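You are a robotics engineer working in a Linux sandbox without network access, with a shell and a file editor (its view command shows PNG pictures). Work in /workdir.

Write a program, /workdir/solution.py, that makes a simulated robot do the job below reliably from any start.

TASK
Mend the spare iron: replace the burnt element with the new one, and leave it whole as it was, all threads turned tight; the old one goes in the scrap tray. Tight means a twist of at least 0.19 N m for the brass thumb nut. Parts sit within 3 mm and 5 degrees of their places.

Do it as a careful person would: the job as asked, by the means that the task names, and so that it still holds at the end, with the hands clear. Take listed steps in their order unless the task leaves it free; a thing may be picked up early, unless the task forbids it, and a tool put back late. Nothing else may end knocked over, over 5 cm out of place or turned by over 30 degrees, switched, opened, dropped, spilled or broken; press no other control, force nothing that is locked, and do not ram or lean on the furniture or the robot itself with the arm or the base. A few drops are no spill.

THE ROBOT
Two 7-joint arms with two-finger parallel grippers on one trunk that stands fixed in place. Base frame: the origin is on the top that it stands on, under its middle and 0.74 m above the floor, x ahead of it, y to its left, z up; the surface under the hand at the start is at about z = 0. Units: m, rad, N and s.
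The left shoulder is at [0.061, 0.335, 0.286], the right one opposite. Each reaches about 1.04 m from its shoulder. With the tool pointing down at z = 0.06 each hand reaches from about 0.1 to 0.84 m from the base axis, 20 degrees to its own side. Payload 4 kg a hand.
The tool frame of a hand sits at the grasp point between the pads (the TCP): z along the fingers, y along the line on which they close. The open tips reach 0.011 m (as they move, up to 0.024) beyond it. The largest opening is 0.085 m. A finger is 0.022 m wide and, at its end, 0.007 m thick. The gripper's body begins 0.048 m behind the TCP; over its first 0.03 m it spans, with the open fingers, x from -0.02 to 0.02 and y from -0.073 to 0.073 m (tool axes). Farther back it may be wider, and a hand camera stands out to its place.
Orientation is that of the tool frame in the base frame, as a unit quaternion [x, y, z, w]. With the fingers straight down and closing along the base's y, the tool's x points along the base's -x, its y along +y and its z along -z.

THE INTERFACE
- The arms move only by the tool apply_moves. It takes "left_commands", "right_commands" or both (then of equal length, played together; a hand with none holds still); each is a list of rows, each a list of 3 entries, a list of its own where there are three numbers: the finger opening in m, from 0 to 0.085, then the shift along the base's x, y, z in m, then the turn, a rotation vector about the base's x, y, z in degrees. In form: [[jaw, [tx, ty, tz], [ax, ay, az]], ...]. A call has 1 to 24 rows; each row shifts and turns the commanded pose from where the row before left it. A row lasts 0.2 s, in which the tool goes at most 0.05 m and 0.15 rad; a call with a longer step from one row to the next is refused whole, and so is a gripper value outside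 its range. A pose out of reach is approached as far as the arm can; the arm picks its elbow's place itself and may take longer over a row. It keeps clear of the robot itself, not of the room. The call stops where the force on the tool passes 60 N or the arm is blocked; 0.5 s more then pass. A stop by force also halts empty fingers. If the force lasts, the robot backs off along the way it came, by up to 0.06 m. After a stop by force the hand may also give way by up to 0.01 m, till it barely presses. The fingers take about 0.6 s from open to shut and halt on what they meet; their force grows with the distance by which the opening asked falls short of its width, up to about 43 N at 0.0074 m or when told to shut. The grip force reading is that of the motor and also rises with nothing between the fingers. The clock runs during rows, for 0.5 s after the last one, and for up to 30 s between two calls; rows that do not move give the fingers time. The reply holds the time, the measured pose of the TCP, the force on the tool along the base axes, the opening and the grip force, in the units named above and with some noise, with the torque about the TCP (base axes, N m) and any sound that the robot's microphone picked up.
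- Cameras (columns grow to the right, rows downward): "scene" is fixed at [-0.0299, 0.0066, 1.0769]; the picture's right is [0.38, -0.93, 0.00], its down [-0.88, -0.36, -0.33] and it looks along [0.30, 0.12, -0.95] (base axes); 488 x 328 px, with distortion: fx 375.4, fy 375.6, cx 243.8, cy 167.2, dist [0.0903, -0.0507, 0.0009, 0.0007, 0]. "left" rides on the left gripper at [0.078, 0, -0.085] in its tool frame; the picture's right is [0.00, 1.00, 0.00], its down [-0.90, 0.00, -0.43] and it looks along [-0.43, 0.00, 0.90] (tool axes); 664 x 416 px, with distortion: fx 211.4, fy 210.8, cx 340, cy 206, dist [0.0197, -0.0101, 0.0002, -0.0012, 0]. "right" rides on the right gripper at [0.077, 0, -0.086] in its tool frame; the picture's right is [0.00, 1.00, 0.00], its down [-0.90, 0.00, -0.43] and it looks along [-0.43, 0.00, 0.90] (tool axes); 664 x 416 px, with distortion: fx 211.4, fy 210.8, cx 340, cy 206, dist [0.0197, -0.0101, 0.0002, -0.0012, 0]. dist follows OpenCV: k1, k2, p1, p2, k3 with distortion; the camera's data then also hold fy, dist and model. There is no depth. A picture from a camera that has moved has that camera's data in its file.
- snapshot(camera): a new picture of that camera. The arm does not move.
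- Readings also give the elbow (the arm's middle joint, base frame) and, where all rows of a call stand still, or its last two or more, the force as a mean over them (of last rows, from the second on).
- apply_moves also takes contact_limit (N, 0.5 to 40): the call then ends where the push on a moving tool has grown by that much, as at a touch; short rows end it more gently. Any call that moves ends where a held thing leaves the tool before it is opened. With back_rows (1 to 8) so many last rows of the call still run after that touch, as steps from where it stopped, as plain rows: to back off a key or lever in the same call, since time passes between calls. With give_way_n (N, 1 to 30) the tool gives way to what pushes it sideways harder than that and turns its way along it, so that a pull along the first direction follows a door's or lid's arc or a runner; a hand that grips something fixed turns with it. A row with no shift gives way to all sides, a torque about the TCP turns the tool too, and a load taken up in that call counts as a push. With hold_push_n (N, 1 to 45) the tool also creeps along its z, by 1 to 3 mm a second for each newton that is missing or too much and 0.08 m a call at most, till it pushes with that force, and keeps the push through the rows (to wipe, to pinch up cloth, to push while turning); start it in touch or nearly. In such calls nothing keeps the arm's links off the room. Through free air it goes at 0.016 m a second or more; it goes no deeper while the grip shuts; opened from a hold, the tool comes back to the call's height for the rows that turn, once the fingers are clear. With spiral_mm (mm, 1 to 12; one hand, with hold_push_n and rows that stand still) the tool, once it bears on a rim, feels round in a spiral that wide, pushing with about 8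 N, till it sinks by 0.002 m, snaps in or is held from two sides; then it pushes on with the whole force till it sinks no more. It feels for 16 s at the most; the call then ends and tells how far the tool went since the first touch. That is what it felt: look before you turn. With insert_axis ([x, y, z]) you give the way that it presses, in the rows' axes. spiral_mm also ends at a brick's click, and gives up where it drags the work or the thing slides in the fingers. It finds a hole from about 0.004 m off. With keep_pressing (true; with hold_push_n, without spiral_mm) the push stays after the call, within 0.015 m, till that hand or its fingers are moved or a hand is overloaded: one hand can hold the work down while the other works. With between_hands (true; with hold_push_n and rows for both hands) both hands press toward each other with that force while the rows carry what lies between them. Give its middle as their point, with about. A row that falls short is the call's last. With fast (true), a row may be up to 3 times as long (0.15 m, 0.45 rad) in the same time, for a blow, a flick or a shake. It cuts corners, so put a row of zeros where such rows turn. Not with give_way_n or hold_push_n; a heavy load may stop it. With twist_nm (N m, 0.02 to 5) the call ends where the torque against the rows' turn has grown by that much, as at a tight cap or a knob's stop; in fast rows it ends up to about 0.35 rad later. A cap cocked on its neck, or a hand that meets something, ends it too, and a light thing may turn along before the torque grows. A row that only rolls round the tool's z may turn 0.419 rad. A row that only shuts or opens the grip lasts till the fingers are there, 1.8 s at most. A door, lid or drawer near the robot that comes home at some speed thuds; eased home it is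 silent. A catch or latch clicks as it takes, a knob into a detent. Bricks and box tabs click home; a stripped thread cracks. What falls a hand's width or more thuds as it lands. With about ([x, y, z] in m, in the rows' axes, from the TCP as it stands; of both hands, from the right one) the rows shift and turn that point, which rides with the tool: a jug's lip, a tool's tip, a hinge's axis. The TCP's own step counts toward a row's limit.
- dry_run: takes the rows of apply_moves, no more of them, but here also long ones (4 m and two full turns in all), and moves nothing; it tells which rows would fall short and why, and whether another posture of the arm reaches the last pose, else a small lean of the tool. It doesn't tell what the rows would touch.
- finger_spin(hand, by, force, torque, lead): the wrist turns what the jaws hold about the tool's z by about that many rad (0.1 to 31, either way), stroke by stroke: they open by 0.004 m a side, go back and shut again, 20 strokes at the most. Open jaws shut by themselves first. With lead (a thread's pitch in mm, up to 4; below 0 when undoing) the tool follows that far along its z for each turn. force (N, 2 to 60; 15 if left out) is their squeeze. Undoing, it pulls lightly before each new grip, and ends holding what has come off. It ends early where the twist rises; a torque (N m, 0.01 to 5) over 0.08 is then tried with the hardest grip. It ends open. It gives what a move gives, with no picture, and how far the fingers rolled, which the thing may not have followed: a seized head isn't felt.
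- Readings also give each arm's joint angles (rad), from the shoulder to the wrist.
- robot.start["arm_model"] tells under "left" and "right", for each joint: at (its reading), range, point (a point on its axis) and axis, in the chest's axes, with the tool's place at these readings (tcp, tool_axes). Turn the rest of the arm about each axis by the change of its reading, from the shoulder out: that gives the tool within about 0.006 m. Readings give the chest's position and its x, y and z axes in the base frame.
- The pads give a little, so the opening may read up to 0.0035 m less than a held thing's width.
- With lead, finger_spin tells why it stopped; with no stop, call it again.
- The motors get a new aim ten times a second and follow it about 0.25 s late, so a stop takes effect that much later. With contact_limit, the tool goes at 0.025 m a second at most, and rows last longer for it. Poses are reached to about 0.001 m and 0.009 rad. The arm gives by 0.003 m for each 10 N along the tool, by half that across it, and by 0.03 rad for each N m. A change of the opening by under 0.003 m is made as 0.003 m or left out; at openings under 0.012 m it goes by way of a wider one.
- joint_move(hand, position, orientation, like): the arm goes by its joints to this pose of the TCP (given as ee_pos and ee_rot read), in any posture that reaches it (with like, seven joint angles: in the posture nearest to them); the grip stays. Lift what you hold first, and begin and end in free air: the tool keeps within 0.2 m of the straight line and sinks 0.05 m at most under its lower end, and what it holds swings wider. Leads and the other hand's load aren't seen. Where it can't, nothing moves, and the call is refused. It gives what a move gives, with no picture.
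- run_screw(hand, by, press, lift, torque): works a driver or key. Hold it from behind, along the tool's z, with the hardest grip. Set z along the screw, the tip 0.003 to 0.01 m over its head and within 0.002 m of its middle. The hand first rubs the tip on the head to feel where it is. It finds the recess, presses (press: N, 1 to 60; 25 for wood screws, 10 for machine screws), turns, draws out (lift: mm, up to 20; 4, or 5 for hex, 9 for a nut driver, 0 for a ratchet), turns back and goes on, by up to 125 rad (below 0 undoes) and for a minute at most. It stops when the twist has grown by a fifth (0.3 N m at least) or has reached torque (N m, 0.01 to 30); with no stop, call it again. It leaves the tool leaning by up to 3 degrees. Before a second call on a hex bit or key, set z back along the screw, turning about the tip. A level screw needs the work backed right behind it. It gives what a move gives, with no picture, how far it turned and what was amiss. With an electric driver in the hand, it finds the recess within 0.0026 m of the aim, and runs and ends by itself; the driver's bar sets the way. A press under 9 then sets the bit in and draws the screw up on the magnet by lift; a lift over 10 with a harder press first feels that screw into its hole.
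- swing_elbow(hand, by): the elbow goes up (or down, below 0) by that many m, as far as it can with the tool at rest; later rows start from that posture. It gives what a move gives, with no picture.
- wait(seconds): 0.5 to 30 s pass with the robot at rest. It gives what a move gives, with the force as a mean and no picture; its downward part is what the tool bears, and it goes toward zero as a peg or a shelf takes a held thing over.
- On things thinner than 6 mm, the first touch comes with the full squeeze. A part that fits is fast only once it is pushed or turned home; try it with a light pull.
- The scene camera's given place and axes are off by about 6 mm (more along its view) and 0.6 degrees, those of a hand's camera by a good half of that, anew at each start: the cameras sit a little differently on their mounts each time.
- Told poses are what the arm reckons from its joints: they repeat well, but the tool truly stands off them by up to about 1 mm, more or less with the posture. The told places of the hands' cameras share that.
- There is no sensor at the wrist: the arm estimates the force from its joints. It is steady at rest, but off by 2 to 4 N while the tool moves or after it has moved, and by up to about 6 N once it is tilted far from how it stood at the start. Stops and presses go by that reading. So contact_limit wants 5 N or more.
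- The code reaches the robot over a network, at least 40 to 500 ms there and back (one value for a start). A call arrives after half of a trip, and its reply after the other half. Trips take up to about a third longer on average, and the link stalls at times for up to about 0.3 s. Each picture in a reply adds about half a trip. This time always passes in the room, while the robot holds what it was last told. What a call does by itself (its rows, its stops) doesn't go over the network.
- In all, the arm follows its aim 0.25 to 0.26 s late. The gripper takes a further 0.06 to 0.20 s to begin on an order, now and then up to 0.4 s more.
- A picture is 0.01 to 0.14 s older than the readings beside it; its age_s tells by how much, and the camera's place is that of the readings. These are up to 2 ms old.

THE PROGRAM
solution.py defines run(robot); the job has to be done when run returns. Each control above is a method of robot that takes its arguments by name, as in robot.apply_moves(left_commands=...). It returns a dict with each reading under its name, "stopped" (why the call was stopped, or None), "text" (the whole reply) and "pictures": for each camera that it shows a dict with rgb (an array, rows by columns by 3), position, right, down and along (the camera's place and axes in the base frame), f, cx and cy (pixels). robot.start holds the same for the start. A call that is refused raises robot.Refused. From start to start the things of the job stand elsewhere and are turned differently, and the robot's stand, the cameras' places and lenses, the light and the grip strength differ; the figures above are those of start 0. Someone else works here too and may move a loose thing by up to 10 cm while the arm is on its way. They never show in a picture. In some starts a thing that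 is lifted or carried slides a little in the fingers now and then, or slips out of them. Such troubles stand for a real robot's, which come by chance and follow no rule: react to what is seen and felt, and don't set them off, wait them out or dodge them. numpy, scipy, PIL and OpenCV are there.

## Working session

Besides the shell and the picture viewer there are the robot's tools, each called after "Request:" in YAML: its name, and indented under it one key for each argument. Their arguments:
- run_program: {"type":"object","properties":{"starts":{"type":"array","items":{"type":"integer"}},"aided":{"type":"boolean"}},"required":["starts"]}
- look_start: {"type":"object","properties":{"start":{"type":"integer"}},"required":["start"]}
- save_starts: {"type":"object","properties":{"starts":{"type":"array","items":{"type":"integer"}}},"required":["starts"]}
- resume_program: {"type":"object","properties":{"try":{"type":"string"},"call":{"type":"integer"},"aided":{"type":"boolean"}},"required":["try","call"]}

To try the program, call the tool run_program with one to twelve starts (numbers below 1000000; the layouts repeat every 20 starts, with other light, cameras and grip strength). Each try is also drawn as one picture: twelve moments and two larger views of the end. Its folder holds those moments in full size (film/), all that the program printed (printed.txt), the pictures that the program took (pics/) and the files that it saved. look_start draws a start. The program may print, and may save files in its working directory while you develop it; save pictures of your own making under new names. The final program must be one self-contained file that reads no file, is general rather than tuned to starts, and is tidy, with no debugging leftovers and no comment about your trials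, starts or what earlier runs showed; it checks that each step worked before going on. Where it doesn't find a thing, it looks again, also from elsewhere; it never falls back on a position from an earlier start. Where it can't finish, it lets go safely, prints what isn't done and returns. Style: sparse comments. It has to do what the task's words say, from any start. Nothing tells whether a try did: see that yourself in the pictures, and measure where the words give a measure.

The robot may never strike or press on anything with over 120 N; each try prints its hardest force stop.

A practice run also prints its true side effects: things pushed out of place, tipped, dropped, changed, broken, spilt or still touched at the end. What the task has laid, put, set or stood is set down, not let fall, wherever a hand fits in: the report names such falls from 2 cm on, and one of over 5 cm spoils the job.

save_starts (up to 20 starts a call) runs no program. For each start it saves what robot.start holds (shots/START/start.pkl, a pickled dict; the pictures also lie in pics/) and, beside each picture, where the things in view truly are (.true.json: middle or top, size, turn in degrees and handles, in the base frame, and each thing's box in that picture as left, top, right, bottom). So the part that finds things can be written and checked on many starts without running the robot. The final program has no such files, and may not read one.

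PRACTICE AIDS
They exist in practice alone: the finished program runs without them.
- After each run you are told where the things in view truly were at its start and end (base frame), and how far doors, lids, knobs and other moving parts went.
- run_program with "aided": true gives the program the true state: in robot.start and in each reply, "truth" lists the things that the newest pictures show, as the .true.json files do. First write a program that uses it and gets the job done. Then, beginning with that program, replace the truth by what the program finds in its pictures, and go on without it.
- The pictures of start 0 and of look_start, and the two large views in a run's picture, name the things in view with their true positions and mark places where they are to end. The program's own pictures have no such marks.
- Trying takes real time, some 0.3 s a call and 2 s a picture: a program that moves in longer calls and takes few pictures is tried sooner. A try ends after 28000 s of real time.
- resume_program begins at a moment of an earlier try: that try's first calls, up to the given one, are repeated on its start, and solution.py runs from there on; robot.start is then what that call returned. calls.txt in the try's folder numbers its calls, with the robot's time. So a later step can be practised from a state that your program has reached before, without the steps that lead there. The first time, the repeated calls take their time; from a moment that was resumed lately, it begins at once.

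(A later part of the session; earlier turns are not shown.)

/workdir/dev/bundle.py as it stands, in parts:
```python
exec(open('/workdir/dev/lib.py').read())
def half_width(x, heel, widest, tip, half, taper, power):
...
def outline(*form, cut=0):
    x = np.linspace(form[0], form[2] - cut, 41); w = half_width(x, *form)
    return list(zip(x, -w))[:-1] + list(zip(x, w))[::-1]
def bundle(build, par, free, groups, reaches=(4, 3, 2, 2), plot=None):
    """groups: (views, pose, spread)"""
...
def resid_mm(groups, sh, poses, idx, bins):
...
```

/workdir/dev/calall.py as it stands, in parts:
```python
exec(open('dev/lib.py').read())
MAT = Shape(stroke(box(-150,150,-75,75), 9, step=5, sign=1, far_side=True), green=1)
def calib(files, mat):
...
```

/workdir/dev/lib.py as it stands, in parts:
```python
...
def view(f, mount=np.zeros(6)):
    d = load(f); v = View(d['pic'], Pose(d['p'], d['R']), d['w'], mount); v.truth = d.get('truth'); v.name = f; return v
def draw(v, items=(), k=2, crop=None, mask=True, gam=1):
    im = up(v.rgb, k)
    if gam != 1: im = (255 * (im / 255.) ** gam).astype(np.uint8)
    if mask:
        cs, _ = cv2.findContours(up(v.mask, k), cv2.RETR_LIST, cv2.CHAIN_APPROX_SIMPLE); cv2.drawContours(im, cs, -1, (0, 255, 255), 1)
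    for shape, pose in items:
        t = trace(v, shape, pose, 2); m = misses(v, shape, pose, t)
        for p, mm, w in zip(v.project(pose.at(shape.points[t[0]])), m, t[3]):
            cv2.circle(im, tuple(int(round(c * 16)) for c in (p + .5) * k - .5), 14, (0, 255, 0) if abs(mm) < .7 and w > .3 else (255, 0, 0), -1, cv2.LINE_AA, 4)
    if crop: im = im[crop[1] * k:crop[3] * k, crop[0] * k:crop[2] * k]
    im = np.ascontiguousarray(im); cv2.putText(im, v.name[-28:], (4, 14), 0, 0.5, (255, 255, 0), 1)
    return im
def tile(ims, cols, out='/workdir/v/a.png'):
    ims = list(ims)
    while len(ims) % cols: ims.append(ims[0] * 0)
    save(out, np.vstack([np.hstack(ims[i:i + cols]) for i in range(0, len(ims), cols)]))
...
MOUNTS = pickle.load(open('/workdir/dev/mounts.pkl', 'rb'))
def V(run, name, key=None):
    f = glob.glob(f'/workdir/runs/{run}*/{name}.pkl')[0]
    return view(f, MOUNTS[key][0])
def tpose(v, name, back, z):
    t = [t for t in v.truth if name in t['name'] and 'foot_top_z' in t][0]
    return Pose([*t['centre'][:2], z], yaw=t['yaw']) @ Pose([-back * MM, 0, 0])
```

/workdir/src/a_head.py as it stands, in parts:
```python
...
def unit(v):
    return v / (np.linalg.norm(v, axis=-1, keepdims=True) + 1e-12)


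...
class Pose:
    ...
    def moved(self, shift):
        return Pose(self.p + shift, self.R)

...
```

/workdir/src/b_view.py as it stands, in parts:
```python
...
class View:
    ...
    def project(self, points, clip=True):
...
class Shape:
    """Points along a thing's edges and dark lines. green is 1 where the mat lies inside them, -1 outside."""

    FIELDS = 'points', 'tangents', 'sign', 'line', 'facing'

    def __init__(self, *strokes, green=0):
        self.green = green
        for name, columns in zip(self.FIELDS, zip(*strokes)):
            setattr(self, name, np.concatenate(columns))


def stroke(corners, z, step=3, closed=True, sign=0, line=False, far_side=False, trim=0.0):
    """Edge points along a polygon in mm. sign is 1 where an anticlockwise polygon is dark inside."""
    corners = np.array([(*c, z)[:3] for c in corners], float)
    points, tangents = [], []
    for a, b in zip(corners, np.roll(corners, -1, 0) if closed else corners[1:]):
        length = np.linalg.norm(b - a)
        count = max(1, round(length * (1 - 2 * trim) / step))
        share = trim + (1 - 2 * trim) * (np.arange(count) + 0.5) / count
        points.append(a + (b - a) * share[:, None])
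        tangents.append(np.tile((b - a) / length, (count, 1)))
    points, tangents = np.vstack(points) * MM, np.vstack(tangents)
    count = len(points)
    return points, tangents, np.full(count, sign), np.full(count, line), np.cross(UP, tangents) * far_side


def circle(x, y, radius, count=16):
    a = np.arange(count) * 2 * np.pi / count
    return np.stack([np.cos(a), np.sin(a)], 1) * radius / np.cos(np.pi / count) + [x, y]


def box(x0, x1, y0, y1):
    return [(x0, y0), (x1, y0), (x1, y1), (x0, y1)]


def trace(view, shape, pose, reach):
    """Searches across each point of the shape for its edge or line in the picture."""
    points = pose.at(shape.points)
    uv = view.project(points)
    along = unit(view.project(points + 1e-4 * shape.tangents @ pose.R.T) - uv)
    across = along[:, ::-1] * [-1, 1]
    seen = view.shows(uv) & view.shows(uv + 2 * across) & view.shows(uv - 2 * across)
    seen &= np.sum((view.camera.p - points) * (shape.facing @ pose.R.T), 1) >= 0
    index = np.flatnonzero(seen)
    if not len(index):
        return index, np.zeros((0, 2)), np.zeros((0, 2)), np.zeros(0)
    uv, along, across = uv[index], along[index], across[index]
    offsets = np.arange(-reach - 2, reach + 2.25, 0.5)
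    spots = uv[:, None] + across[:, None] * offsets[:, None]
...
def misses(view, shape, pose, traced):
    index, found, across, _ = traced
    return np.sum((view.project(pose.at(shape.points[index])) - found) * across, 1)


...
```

View /workdir/v/a.png

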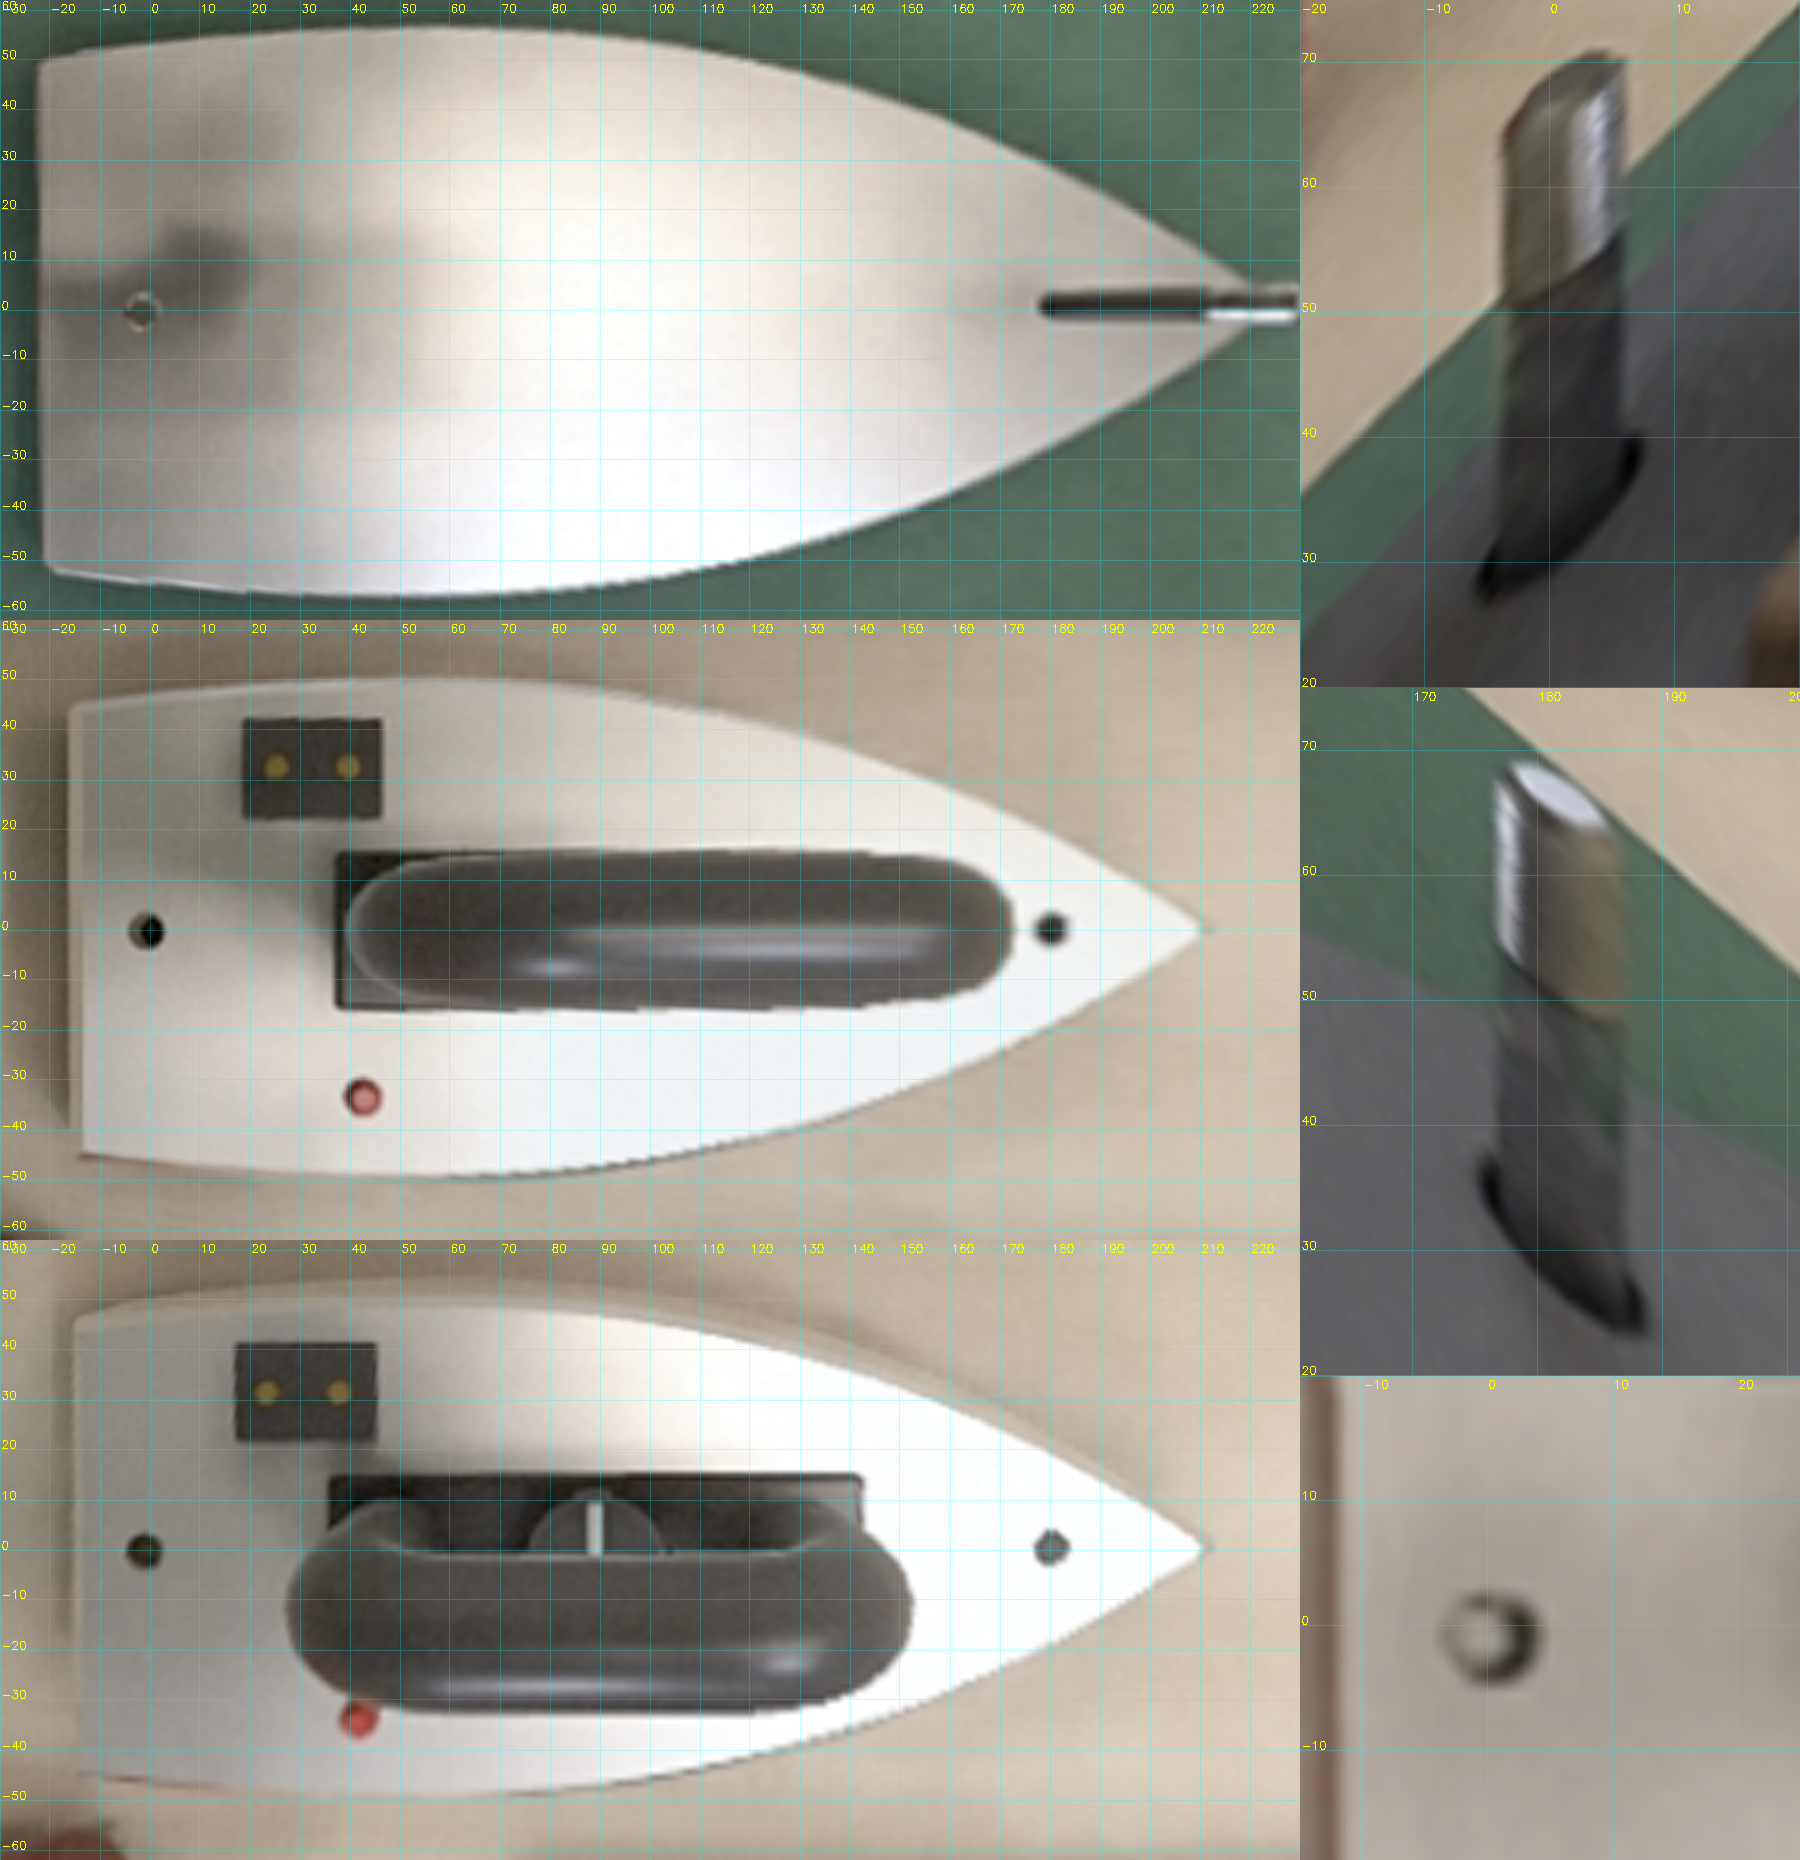

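```bash
cd /workdir; python3 - <<'E'
s=open('src/b_view.py').read()
s=s.replace("FIELDS = 'points', 'tangents', 'sign', 'line', 'facing'","FIELDS = 'points', 'tangents', 'sign', 'line', 'facing', 'radius'")
s=s.replace("""            setattr(self, name, np.concatenate(columns))
""","""            setattr(self, name, np.concatenate(columns))

    def seen_from(self, view, pose, index=slice(None)):
        points, tangents = pose.at(self.points[index]), self.tangents[index] @ pose.R.T
        return points + self.radius[index, None] * unit(np.cross(tangents, view.camera.p - points)), tangents
""")
s=s.replace("far_side=False, trim=0.0):","side=0, trim=0.0, radius=0.0):")
s=s.replace('''sign is 1 where an anticlockwise polygon is dark inside."""''','''

    sign is 1 where an anticlockwise polygon is dark inside. side 1 keeps the edges that face away from
    the camera, -1 those that face it. With a radius, the polygon is the axis of a rod.
    """''').replace('in mm. \n','in mm.\n')
s=s.replace("""    count = len(points)
    return points, tangents, np.full(count, sign), np.full(count, line), np.cross(UP, tangents) * far_side
""","""    each = np.ones(len(points))
    return points, tangents, each * sign, each * line > 0, np.cross(UP, tangents) * side, each * radius * MM
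""")
s=s.replace("""    points = pose.at(shape.points)
    uv = view.project(points)
    along = unit(view.project(points + 1e-4 * shape.tangents @ pose.R.T) - uv)
""","""    points, tangents = shape.seen_from(view, pose)
    uv = view.project(points)
    along = unit(view.project(points + 1e-4 * tangents) - uv)
""")
s=s.replace("view.project(pose.at(shape.points[index])) - found","view.project(shape.seen_from(view, pose, index)[0]) - found")
open('src/b_view.py','w').write(s)
s=open('dev/lib.py').read()
s=s.replace("v.project(pose.at(shape.points[t[0]]))","v.project(shape.seen_from(v, pose, t[0])[0])")
open('dev/lib.py','w').write(s)
s=open('dev/calall.py').read()
s=s.replace("far_side=True","side=1").replace("box(-150,150,-75,75)","box(-149.8,149.8,-74.8,74.8)").replace("tile([","if 0: tile([")
open('dev/calall.py','w').write(s)
E
python3 dev/calall.py | head -2
cat > /tmp/c.py <<'E'
exec(open('dev/bundle.py').read())
off=MOUNTS['0L'][1]-[0.28,0.07,0]; off[2]=-0.0002
def so(p):
    form=(p['heel'],p['widest'],p['tip'],p['half'],p['taper']/100,p['power'])
    o=outline(*form,cut=6)
    return Shape(stroke(o[1:39],p['z'],step=9,side=1,closed=False),stroke(o[41:-1],p['z'],step=9,side=1,closed=False),stroke([o[-1],o[0]],p['z'],step=4.1,side=1,closed=False,trim=.05),
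       *[stroke([(x,0,a),(x,0,b)],0,step=3.1,closed=False,radius=p['r']) for x in (0,p['span']) for a,b in ((18,55),(55,18))])
par=dict(heel=-22,widest=52,tip=226,half=57.2,taper=10,power=2.2,z=11.5,r=3,span=181)
vs=[V('010',n,'0L') for n in ('s0','s1','s2','s3')]; G=[(vs,tpose(vs[0],'sole',101,0.009).moved(off),[3,3,.3,.1,.1,2])]
vs=[V('010',n,'0L') for n in ('b0','b1')]; G+=[(vs,G[0][1],[3,3,.3,.1,.1,2])]
vs=[V('009',n,'0L') for n in ('p0','p1','p2','p3')]; G+=[(vs,G[0][1],[3,3,.3,.1,.1,2])]
q,sh,poses=bundle(so,par,None,G)
resid_mm(G,sh,poses,range(74),np.arange(-20,230,15))
ims=[draw(v,[(sh,p)],k=2,crop=(170,0,510,380),mask=False,gam=.7) for g,p in zip(G,poses) for v in g[0]]; ims=[ims[1],ims[3],ims[7]]
def co(p):
    form=(p['heel'],p['widest'],p['tip'],p['half'],p['taper']/100,p['power'])
    sock=box(p['s0'],p['s1'],p['sy0'],p['sy1']); base=box(p['b0'],p['b1'],-p['by'],p['by'])
    return Shape(stroke(outline(*form),p['z'],step=5.01), stroke(circle(0,0,p['r'],12),p['z']), stroke(circle(p['span'],0,p['r'],12),p['z']),
      stroke(sock,p['z']+p['sz'],step=3.3,sign=1,side=1,trim=.1), stroke(sock,p['z'],step=3.3,sign=1,side=-1,trim=.1),
      stroke(base,p['z']+p['bz'],step=4.3,sign=1,side=1,trim=.05), stroke(base,p['z'],step=4.3,sign=1,side=-1,trim=.05),
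      stroke(circle(p['lx'],p['ly'],p['lr'],8),p['z']+p['lz']),
      *[stroke([(a,0,p['hz']),(b,0,p['hz'])],0,step=4.1,closed=False,radius=p['hr']) for a,b in ((72,109),(109,72))])
par=dict(heel=-13.5,widest=53,tip=212,half=49,taper=10,power=2.2,z=35,r=3.6,span=181,s0=19.5,s1=45.5,sy0=21.5,sy1=40.5,sz=4,b0=38,b1=143,by=15,bz=4,lx=42.5,ly=-33,lr=3.7,lz=2,hz=88,hr=12)
vs=[V('010',n,'0L') for n in ('cv0','cv1','cv2','cv3')]; G=[(vs,tpose(vs[0],'cover',100,0).moved(off),[3,3,.3,.1,.1,2])]
vs=[V('003',n,'0L') for n in ('top180',)]; G+=[(vs,tpose(vs[0],'cover',100,0.022).moved(off),[3,3,.3,.1,.1,2])]
for st in (3,4,5,6,7,8):
    for arm in 'LR':
        vs=[V(f'011_start{st}',arm+n,f'{st}{arm}') for n in ('c0','c1','c2')]; m=Pose(*MOUNTS[f'{st}{arm}'][1:]); G.append((vs,m@Pose([-0.103,0,0.022]),[3,3,.3,.1,.1,2]))
vs=[V('009',n,'0L') for n in ('c_grip',)]; G+=[(vs,G[1][1],[3,3,.3,.1,.1,2])]
q,sh,poses=bundle(co,par,None,G)
resid_mm(G,sh,poses,range(80),np.arange(-20,230,15))
i2=[draw(v,[(sh,p)],k=2,crop=(170,0,510,380),mask=False,gam=.7) for g,p in zip(G,poses) for v in g[0]]
tile(ims+[i2[2],i2[5],i2[-1]],3)
E
python3 /tmp/c.py
```

```text
mm [0.22  6.136 4.285] deg [0.012 0.154 0.203] mat [ 1.726 -0.556 -0.929] [-0.005 -0.132  0.131] bias 0.13 2752 mad 0.165
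mm [ 1.488 -0.604 -3.776] deg [-0.547  0.141 -0.421] mat [-0.497  0.248 -0.698] [-0.02  -0.029  0.053] bias 0.11 1287 mad 0.164
{'heel': -21.05, 'widest': 52.22, 'tip': 225.98, 'half': 56.62, 'taper': 9.82, 'power': 2.2, 'z': 12.09, 'r': 3.0, 'span': 180.58}
  d [-0.41 -0.87  0.07] [-0.1   0.03  0.5 ]  s0 145 0.15| s1 145 0.18| s2 113 0.11| s3 83 0.17|
  d [-0.45 -1.1  -0.09] [-0.01  0.01  0.56]  b0 113 0.17| b1 145 0.12|
  d [-0.24 -0.99  0.02] [-0.05 -0.    0.54]  p0 145 0.24| p1 145 0.17| p2 103 0.21| p3 78 0.13|
   outward [0.01, -0.06, 0.03, -0.03, -0.04, 0.02, -0.04, 0.02, 0.04, 0.01, -0.05, 0.05, -0.06, -0.03, -0.0, -0.03]
{'heel': -12.39, 'widest': 45.6, 'tip': 212.25, 'half': 49.69, 'taper': 9.43, 'power': 2.21, 'z': 36.27, 'r': 3.65, 'span': 180.54, 's0': 19.0, 's1': 47.0, 'sy0': 21.8, 'sy1': 41.82, 'sz': 2.84, 'b0': 37.01, 'b1': 142.8, 'by': 15.87, 'bz': 3.8, 'lx': 42.99, 'ly': -33.01, 'lr': 4.11, 'lz': 0.16, 'hz': 85.04, 'hr': 11.8}
  d [-1.75 -0.3  -0.33] [0.06 0.1  0.1 ]  cv0 230 0.18| cv1 230 0.19| cv2 230 0.38| cv3 230 0.54|
  d [-1.23  0.4  -0.05] [0.01 0.01 0.19]  top180 230 0.27|
  d [ 0.36  0.08 -0.15] [-0.01  0.   -0.08]  Lc0 230 0.20| Lc1 183 0.24| Lc2 230 0.36|
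  d [0.32 0.17 0.14] [ 0.03 -0.01 -0.12]  Rc0 230 0.35| Rc1 188 0.40| Rc2 230 0.37|
  d [0.32 0.38 0.04] [-0.01  0.   -0.1 ]  Lc0 230 0.21| Lc1 184 0.33| Lc2 230 0.32|
  d [ 0.5   0.22 -0.06] [ 0.01  0.02 -0.06]  Rc0 210 0.25| Rc1 189 0.35| Rc2 228 0.28|
  d [ 0.56  0.08 -0.08] [ 0.02  0.   -0.05]  Lc0 230 0.17| Lc1 185 0.30| Lc2 230 0.22|
  d [0.36 0.17 0.15] [ 0.01 -0.02 -0.07]  Rc0 230 0.23| Rc1 183 0.42| Rc2 230 0.27|
  d [0.32 0.1  0.04] [ 0.03 -0.01 -0.04]  Lc0 230 0.22| Lc1 186 0.36| Lc2 230 0.26|
  d [ 0.81  0.12 -0.04] [ 0.02  0.02 -0.03]  Rc0 230 0.27| Rc1 184 0.29| Rc2 230 0.26|
  d [ 0.08  0.07 -0.05] [ 0.02  0.02 -0.07]  Lc0 230 0.20| Lc1 188 0.22| Lc2 230 0.22|
  d [-0.13  0.04  0.31] [ 0.05 -0.02 -0.05]  Rc0 212 0.31| Rc1 183 0.37| Rc2 230 0.24|
  d [0.31 0.15 0.12] [-0.02 -0.01 -0.1 ]  Lc0 230 0.33| Lc1 187 0.41| Lc2 230 0.36|
  d [0.34 0.2  0.14] [ 0.03 -0.   -0.11]  Rc0 230 0.29| Rc1 190 0.40| Rc2 230 0.51|
  d [ 0.17 -0.66 -0.2 ] [0.02 0.02 0.5 ]  c_grip 178 0.36|
   outward [-0.61, -0.04, -0.02, -0.0, 0.08, 0.31, 0.27, -0.38, -0.21, -0.07, 0.05, 0.09, 0.06, 0.08, 0.02, -0.4]
```

View /workdir/v/a.png

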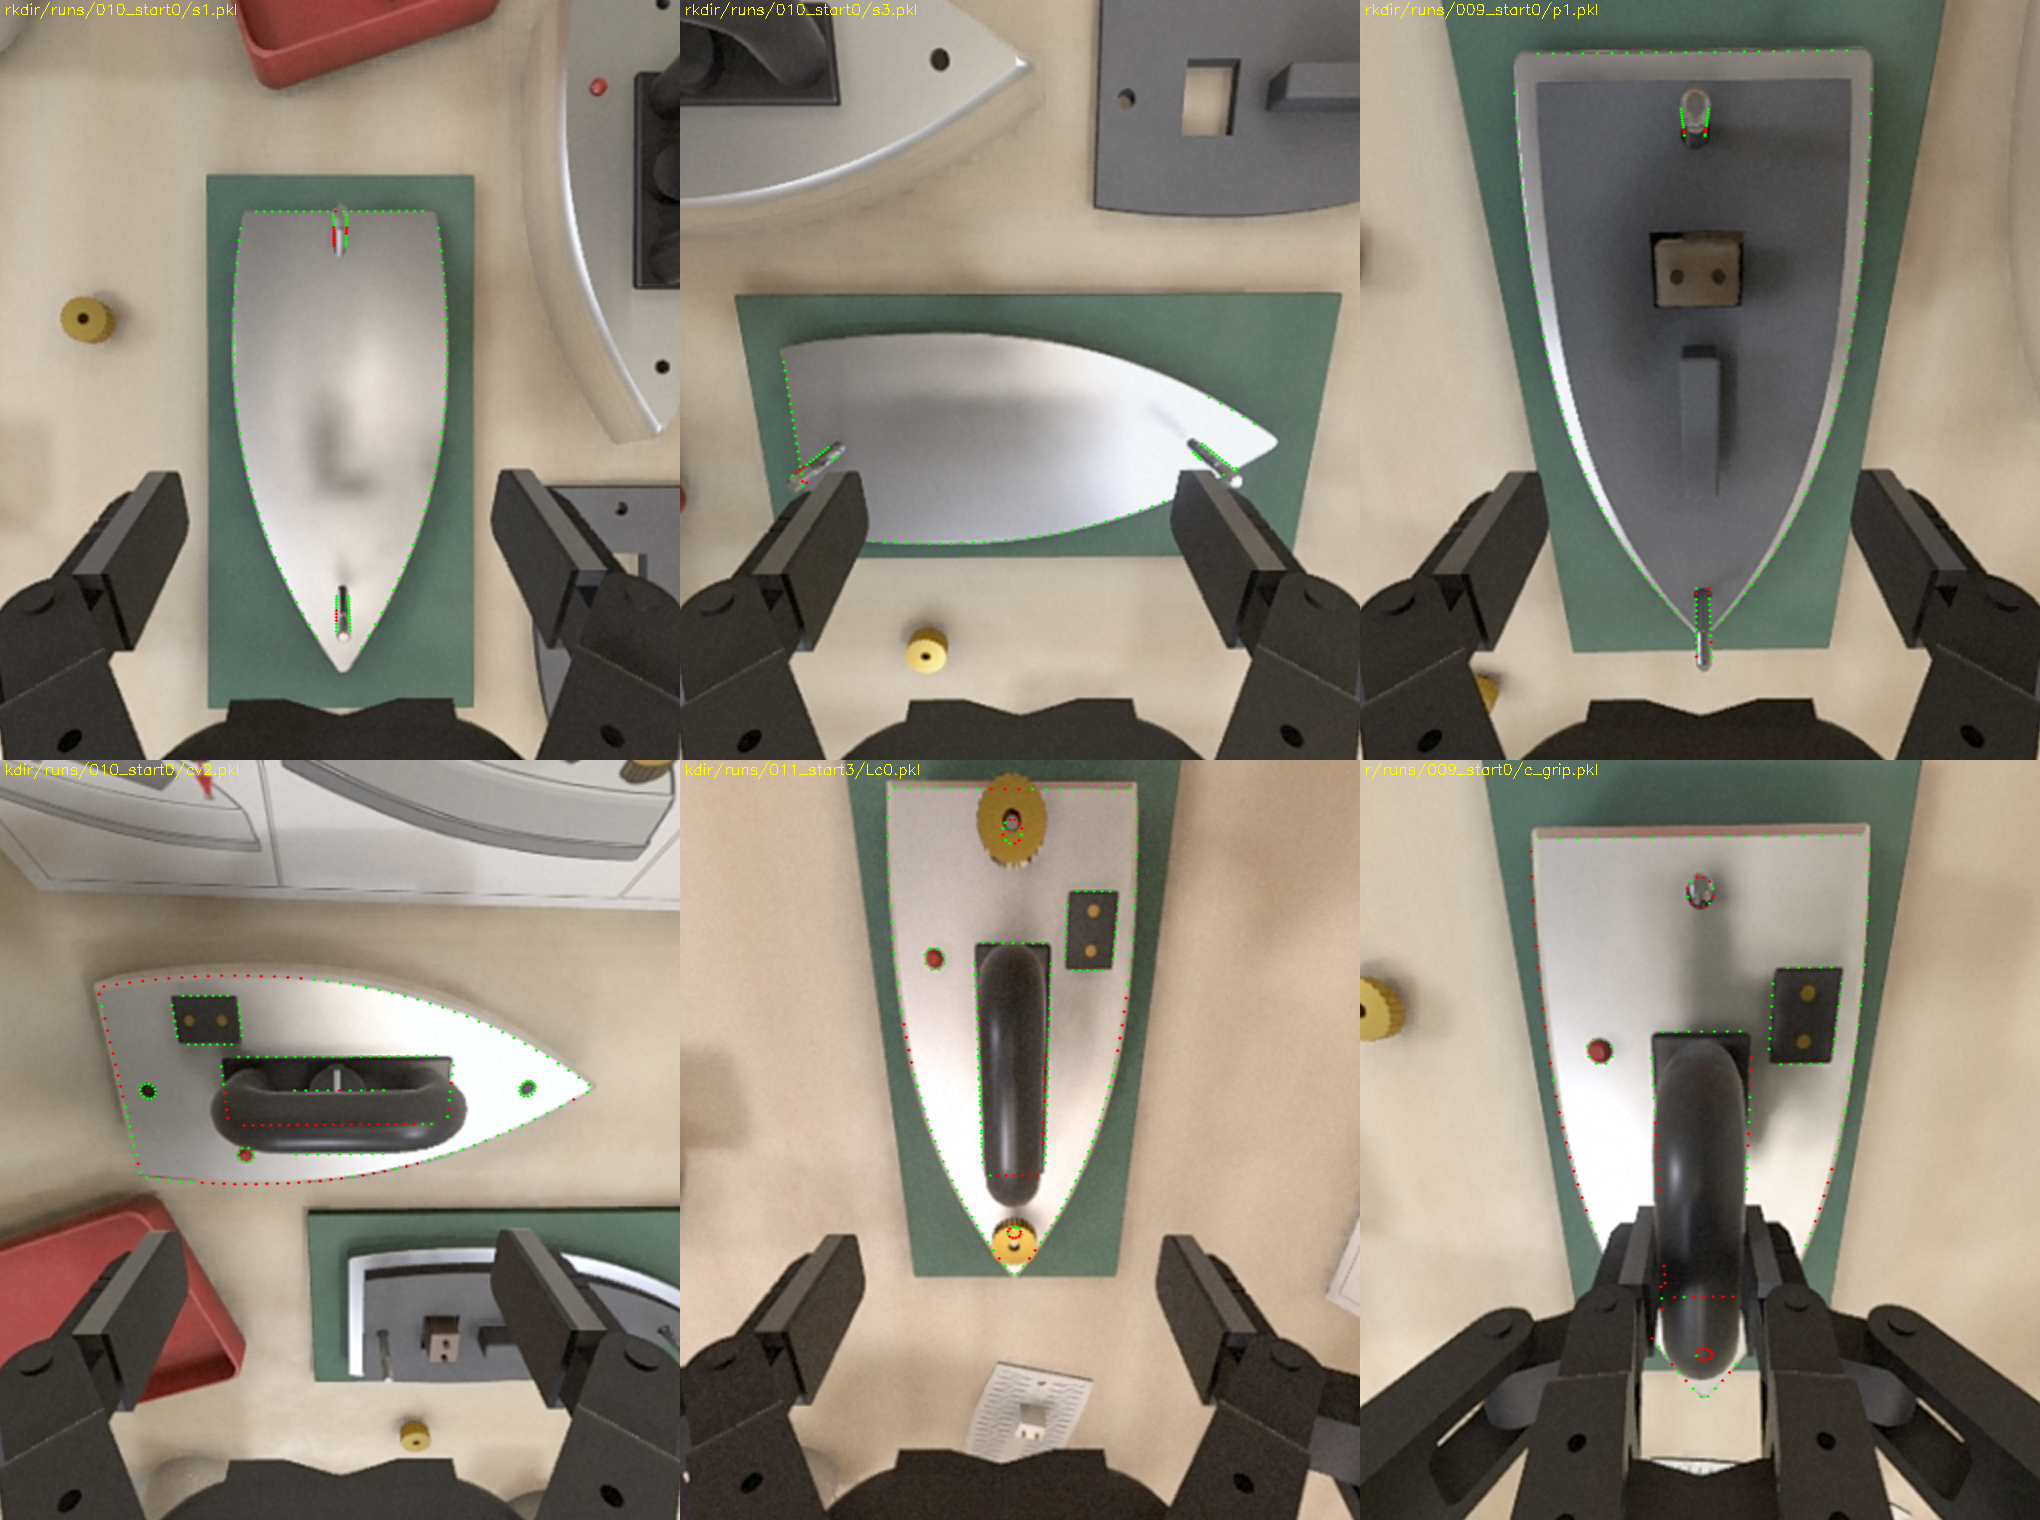

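```bash
cd /workdir; cat > /tmp/c.py <<'E'
exec(open('dev/lib.py').read())
ims=[draw(V('009',n,'0L'),k=4,crop=(240,20,440,350),mask=False,gam=.8) for n in ('c_up3','c_away')]
a=draw(V('003','side0','0L'),k=4,crop=(240,20,440,350),mask=False,gam=.8)
tile(ims+[a],3)
E
python3 /tmp/c.py
cat > /tmp/d.py <<'E'
exec(open('dev/bundle.py').read())
def mat(p): return Shape(stroke(box(-p['l'],p['l'],-p['w'],p['w']),9,step=5.1,sign=1,side=1),green=1)
Lf=[V('009',n,'0L') for n in 'p0 p1 p2 p3 p4'.split()]+[V('010',n,'0L') for n in 'b0 b1 s0 s1 s2 s3 cv0 cv1 cv2 cv3'.split()]
bundle(mat,dict(l=150,w=75),None,[(Lf,Pose(*MOUNTS['0L'][1:]),[3,3,3,.3,.3,2])]); print(MOUNTS['0L'][1])
E
python3 /tmp/d.py
```

```text
{'l': 149.99, 'w': 75.01}
  d [-0.03 -0.1  -0.08] [ 0.04 -0.01  0.01]  p0 137 0.11| p1 125 0.10| p2 150 0.14| p3 137 0.28| p4 113 0.12| b0 164 0.14| b1 139 0.15| s0 176 0.12| s1 139 0.08| s2 176 0.18| s3 146 0.09| cv0 33 0.32| cv1 63 0.08| cv2 83 0.70| cv3 39 0.33|
[ 0.282  0.069 -0.001]
```

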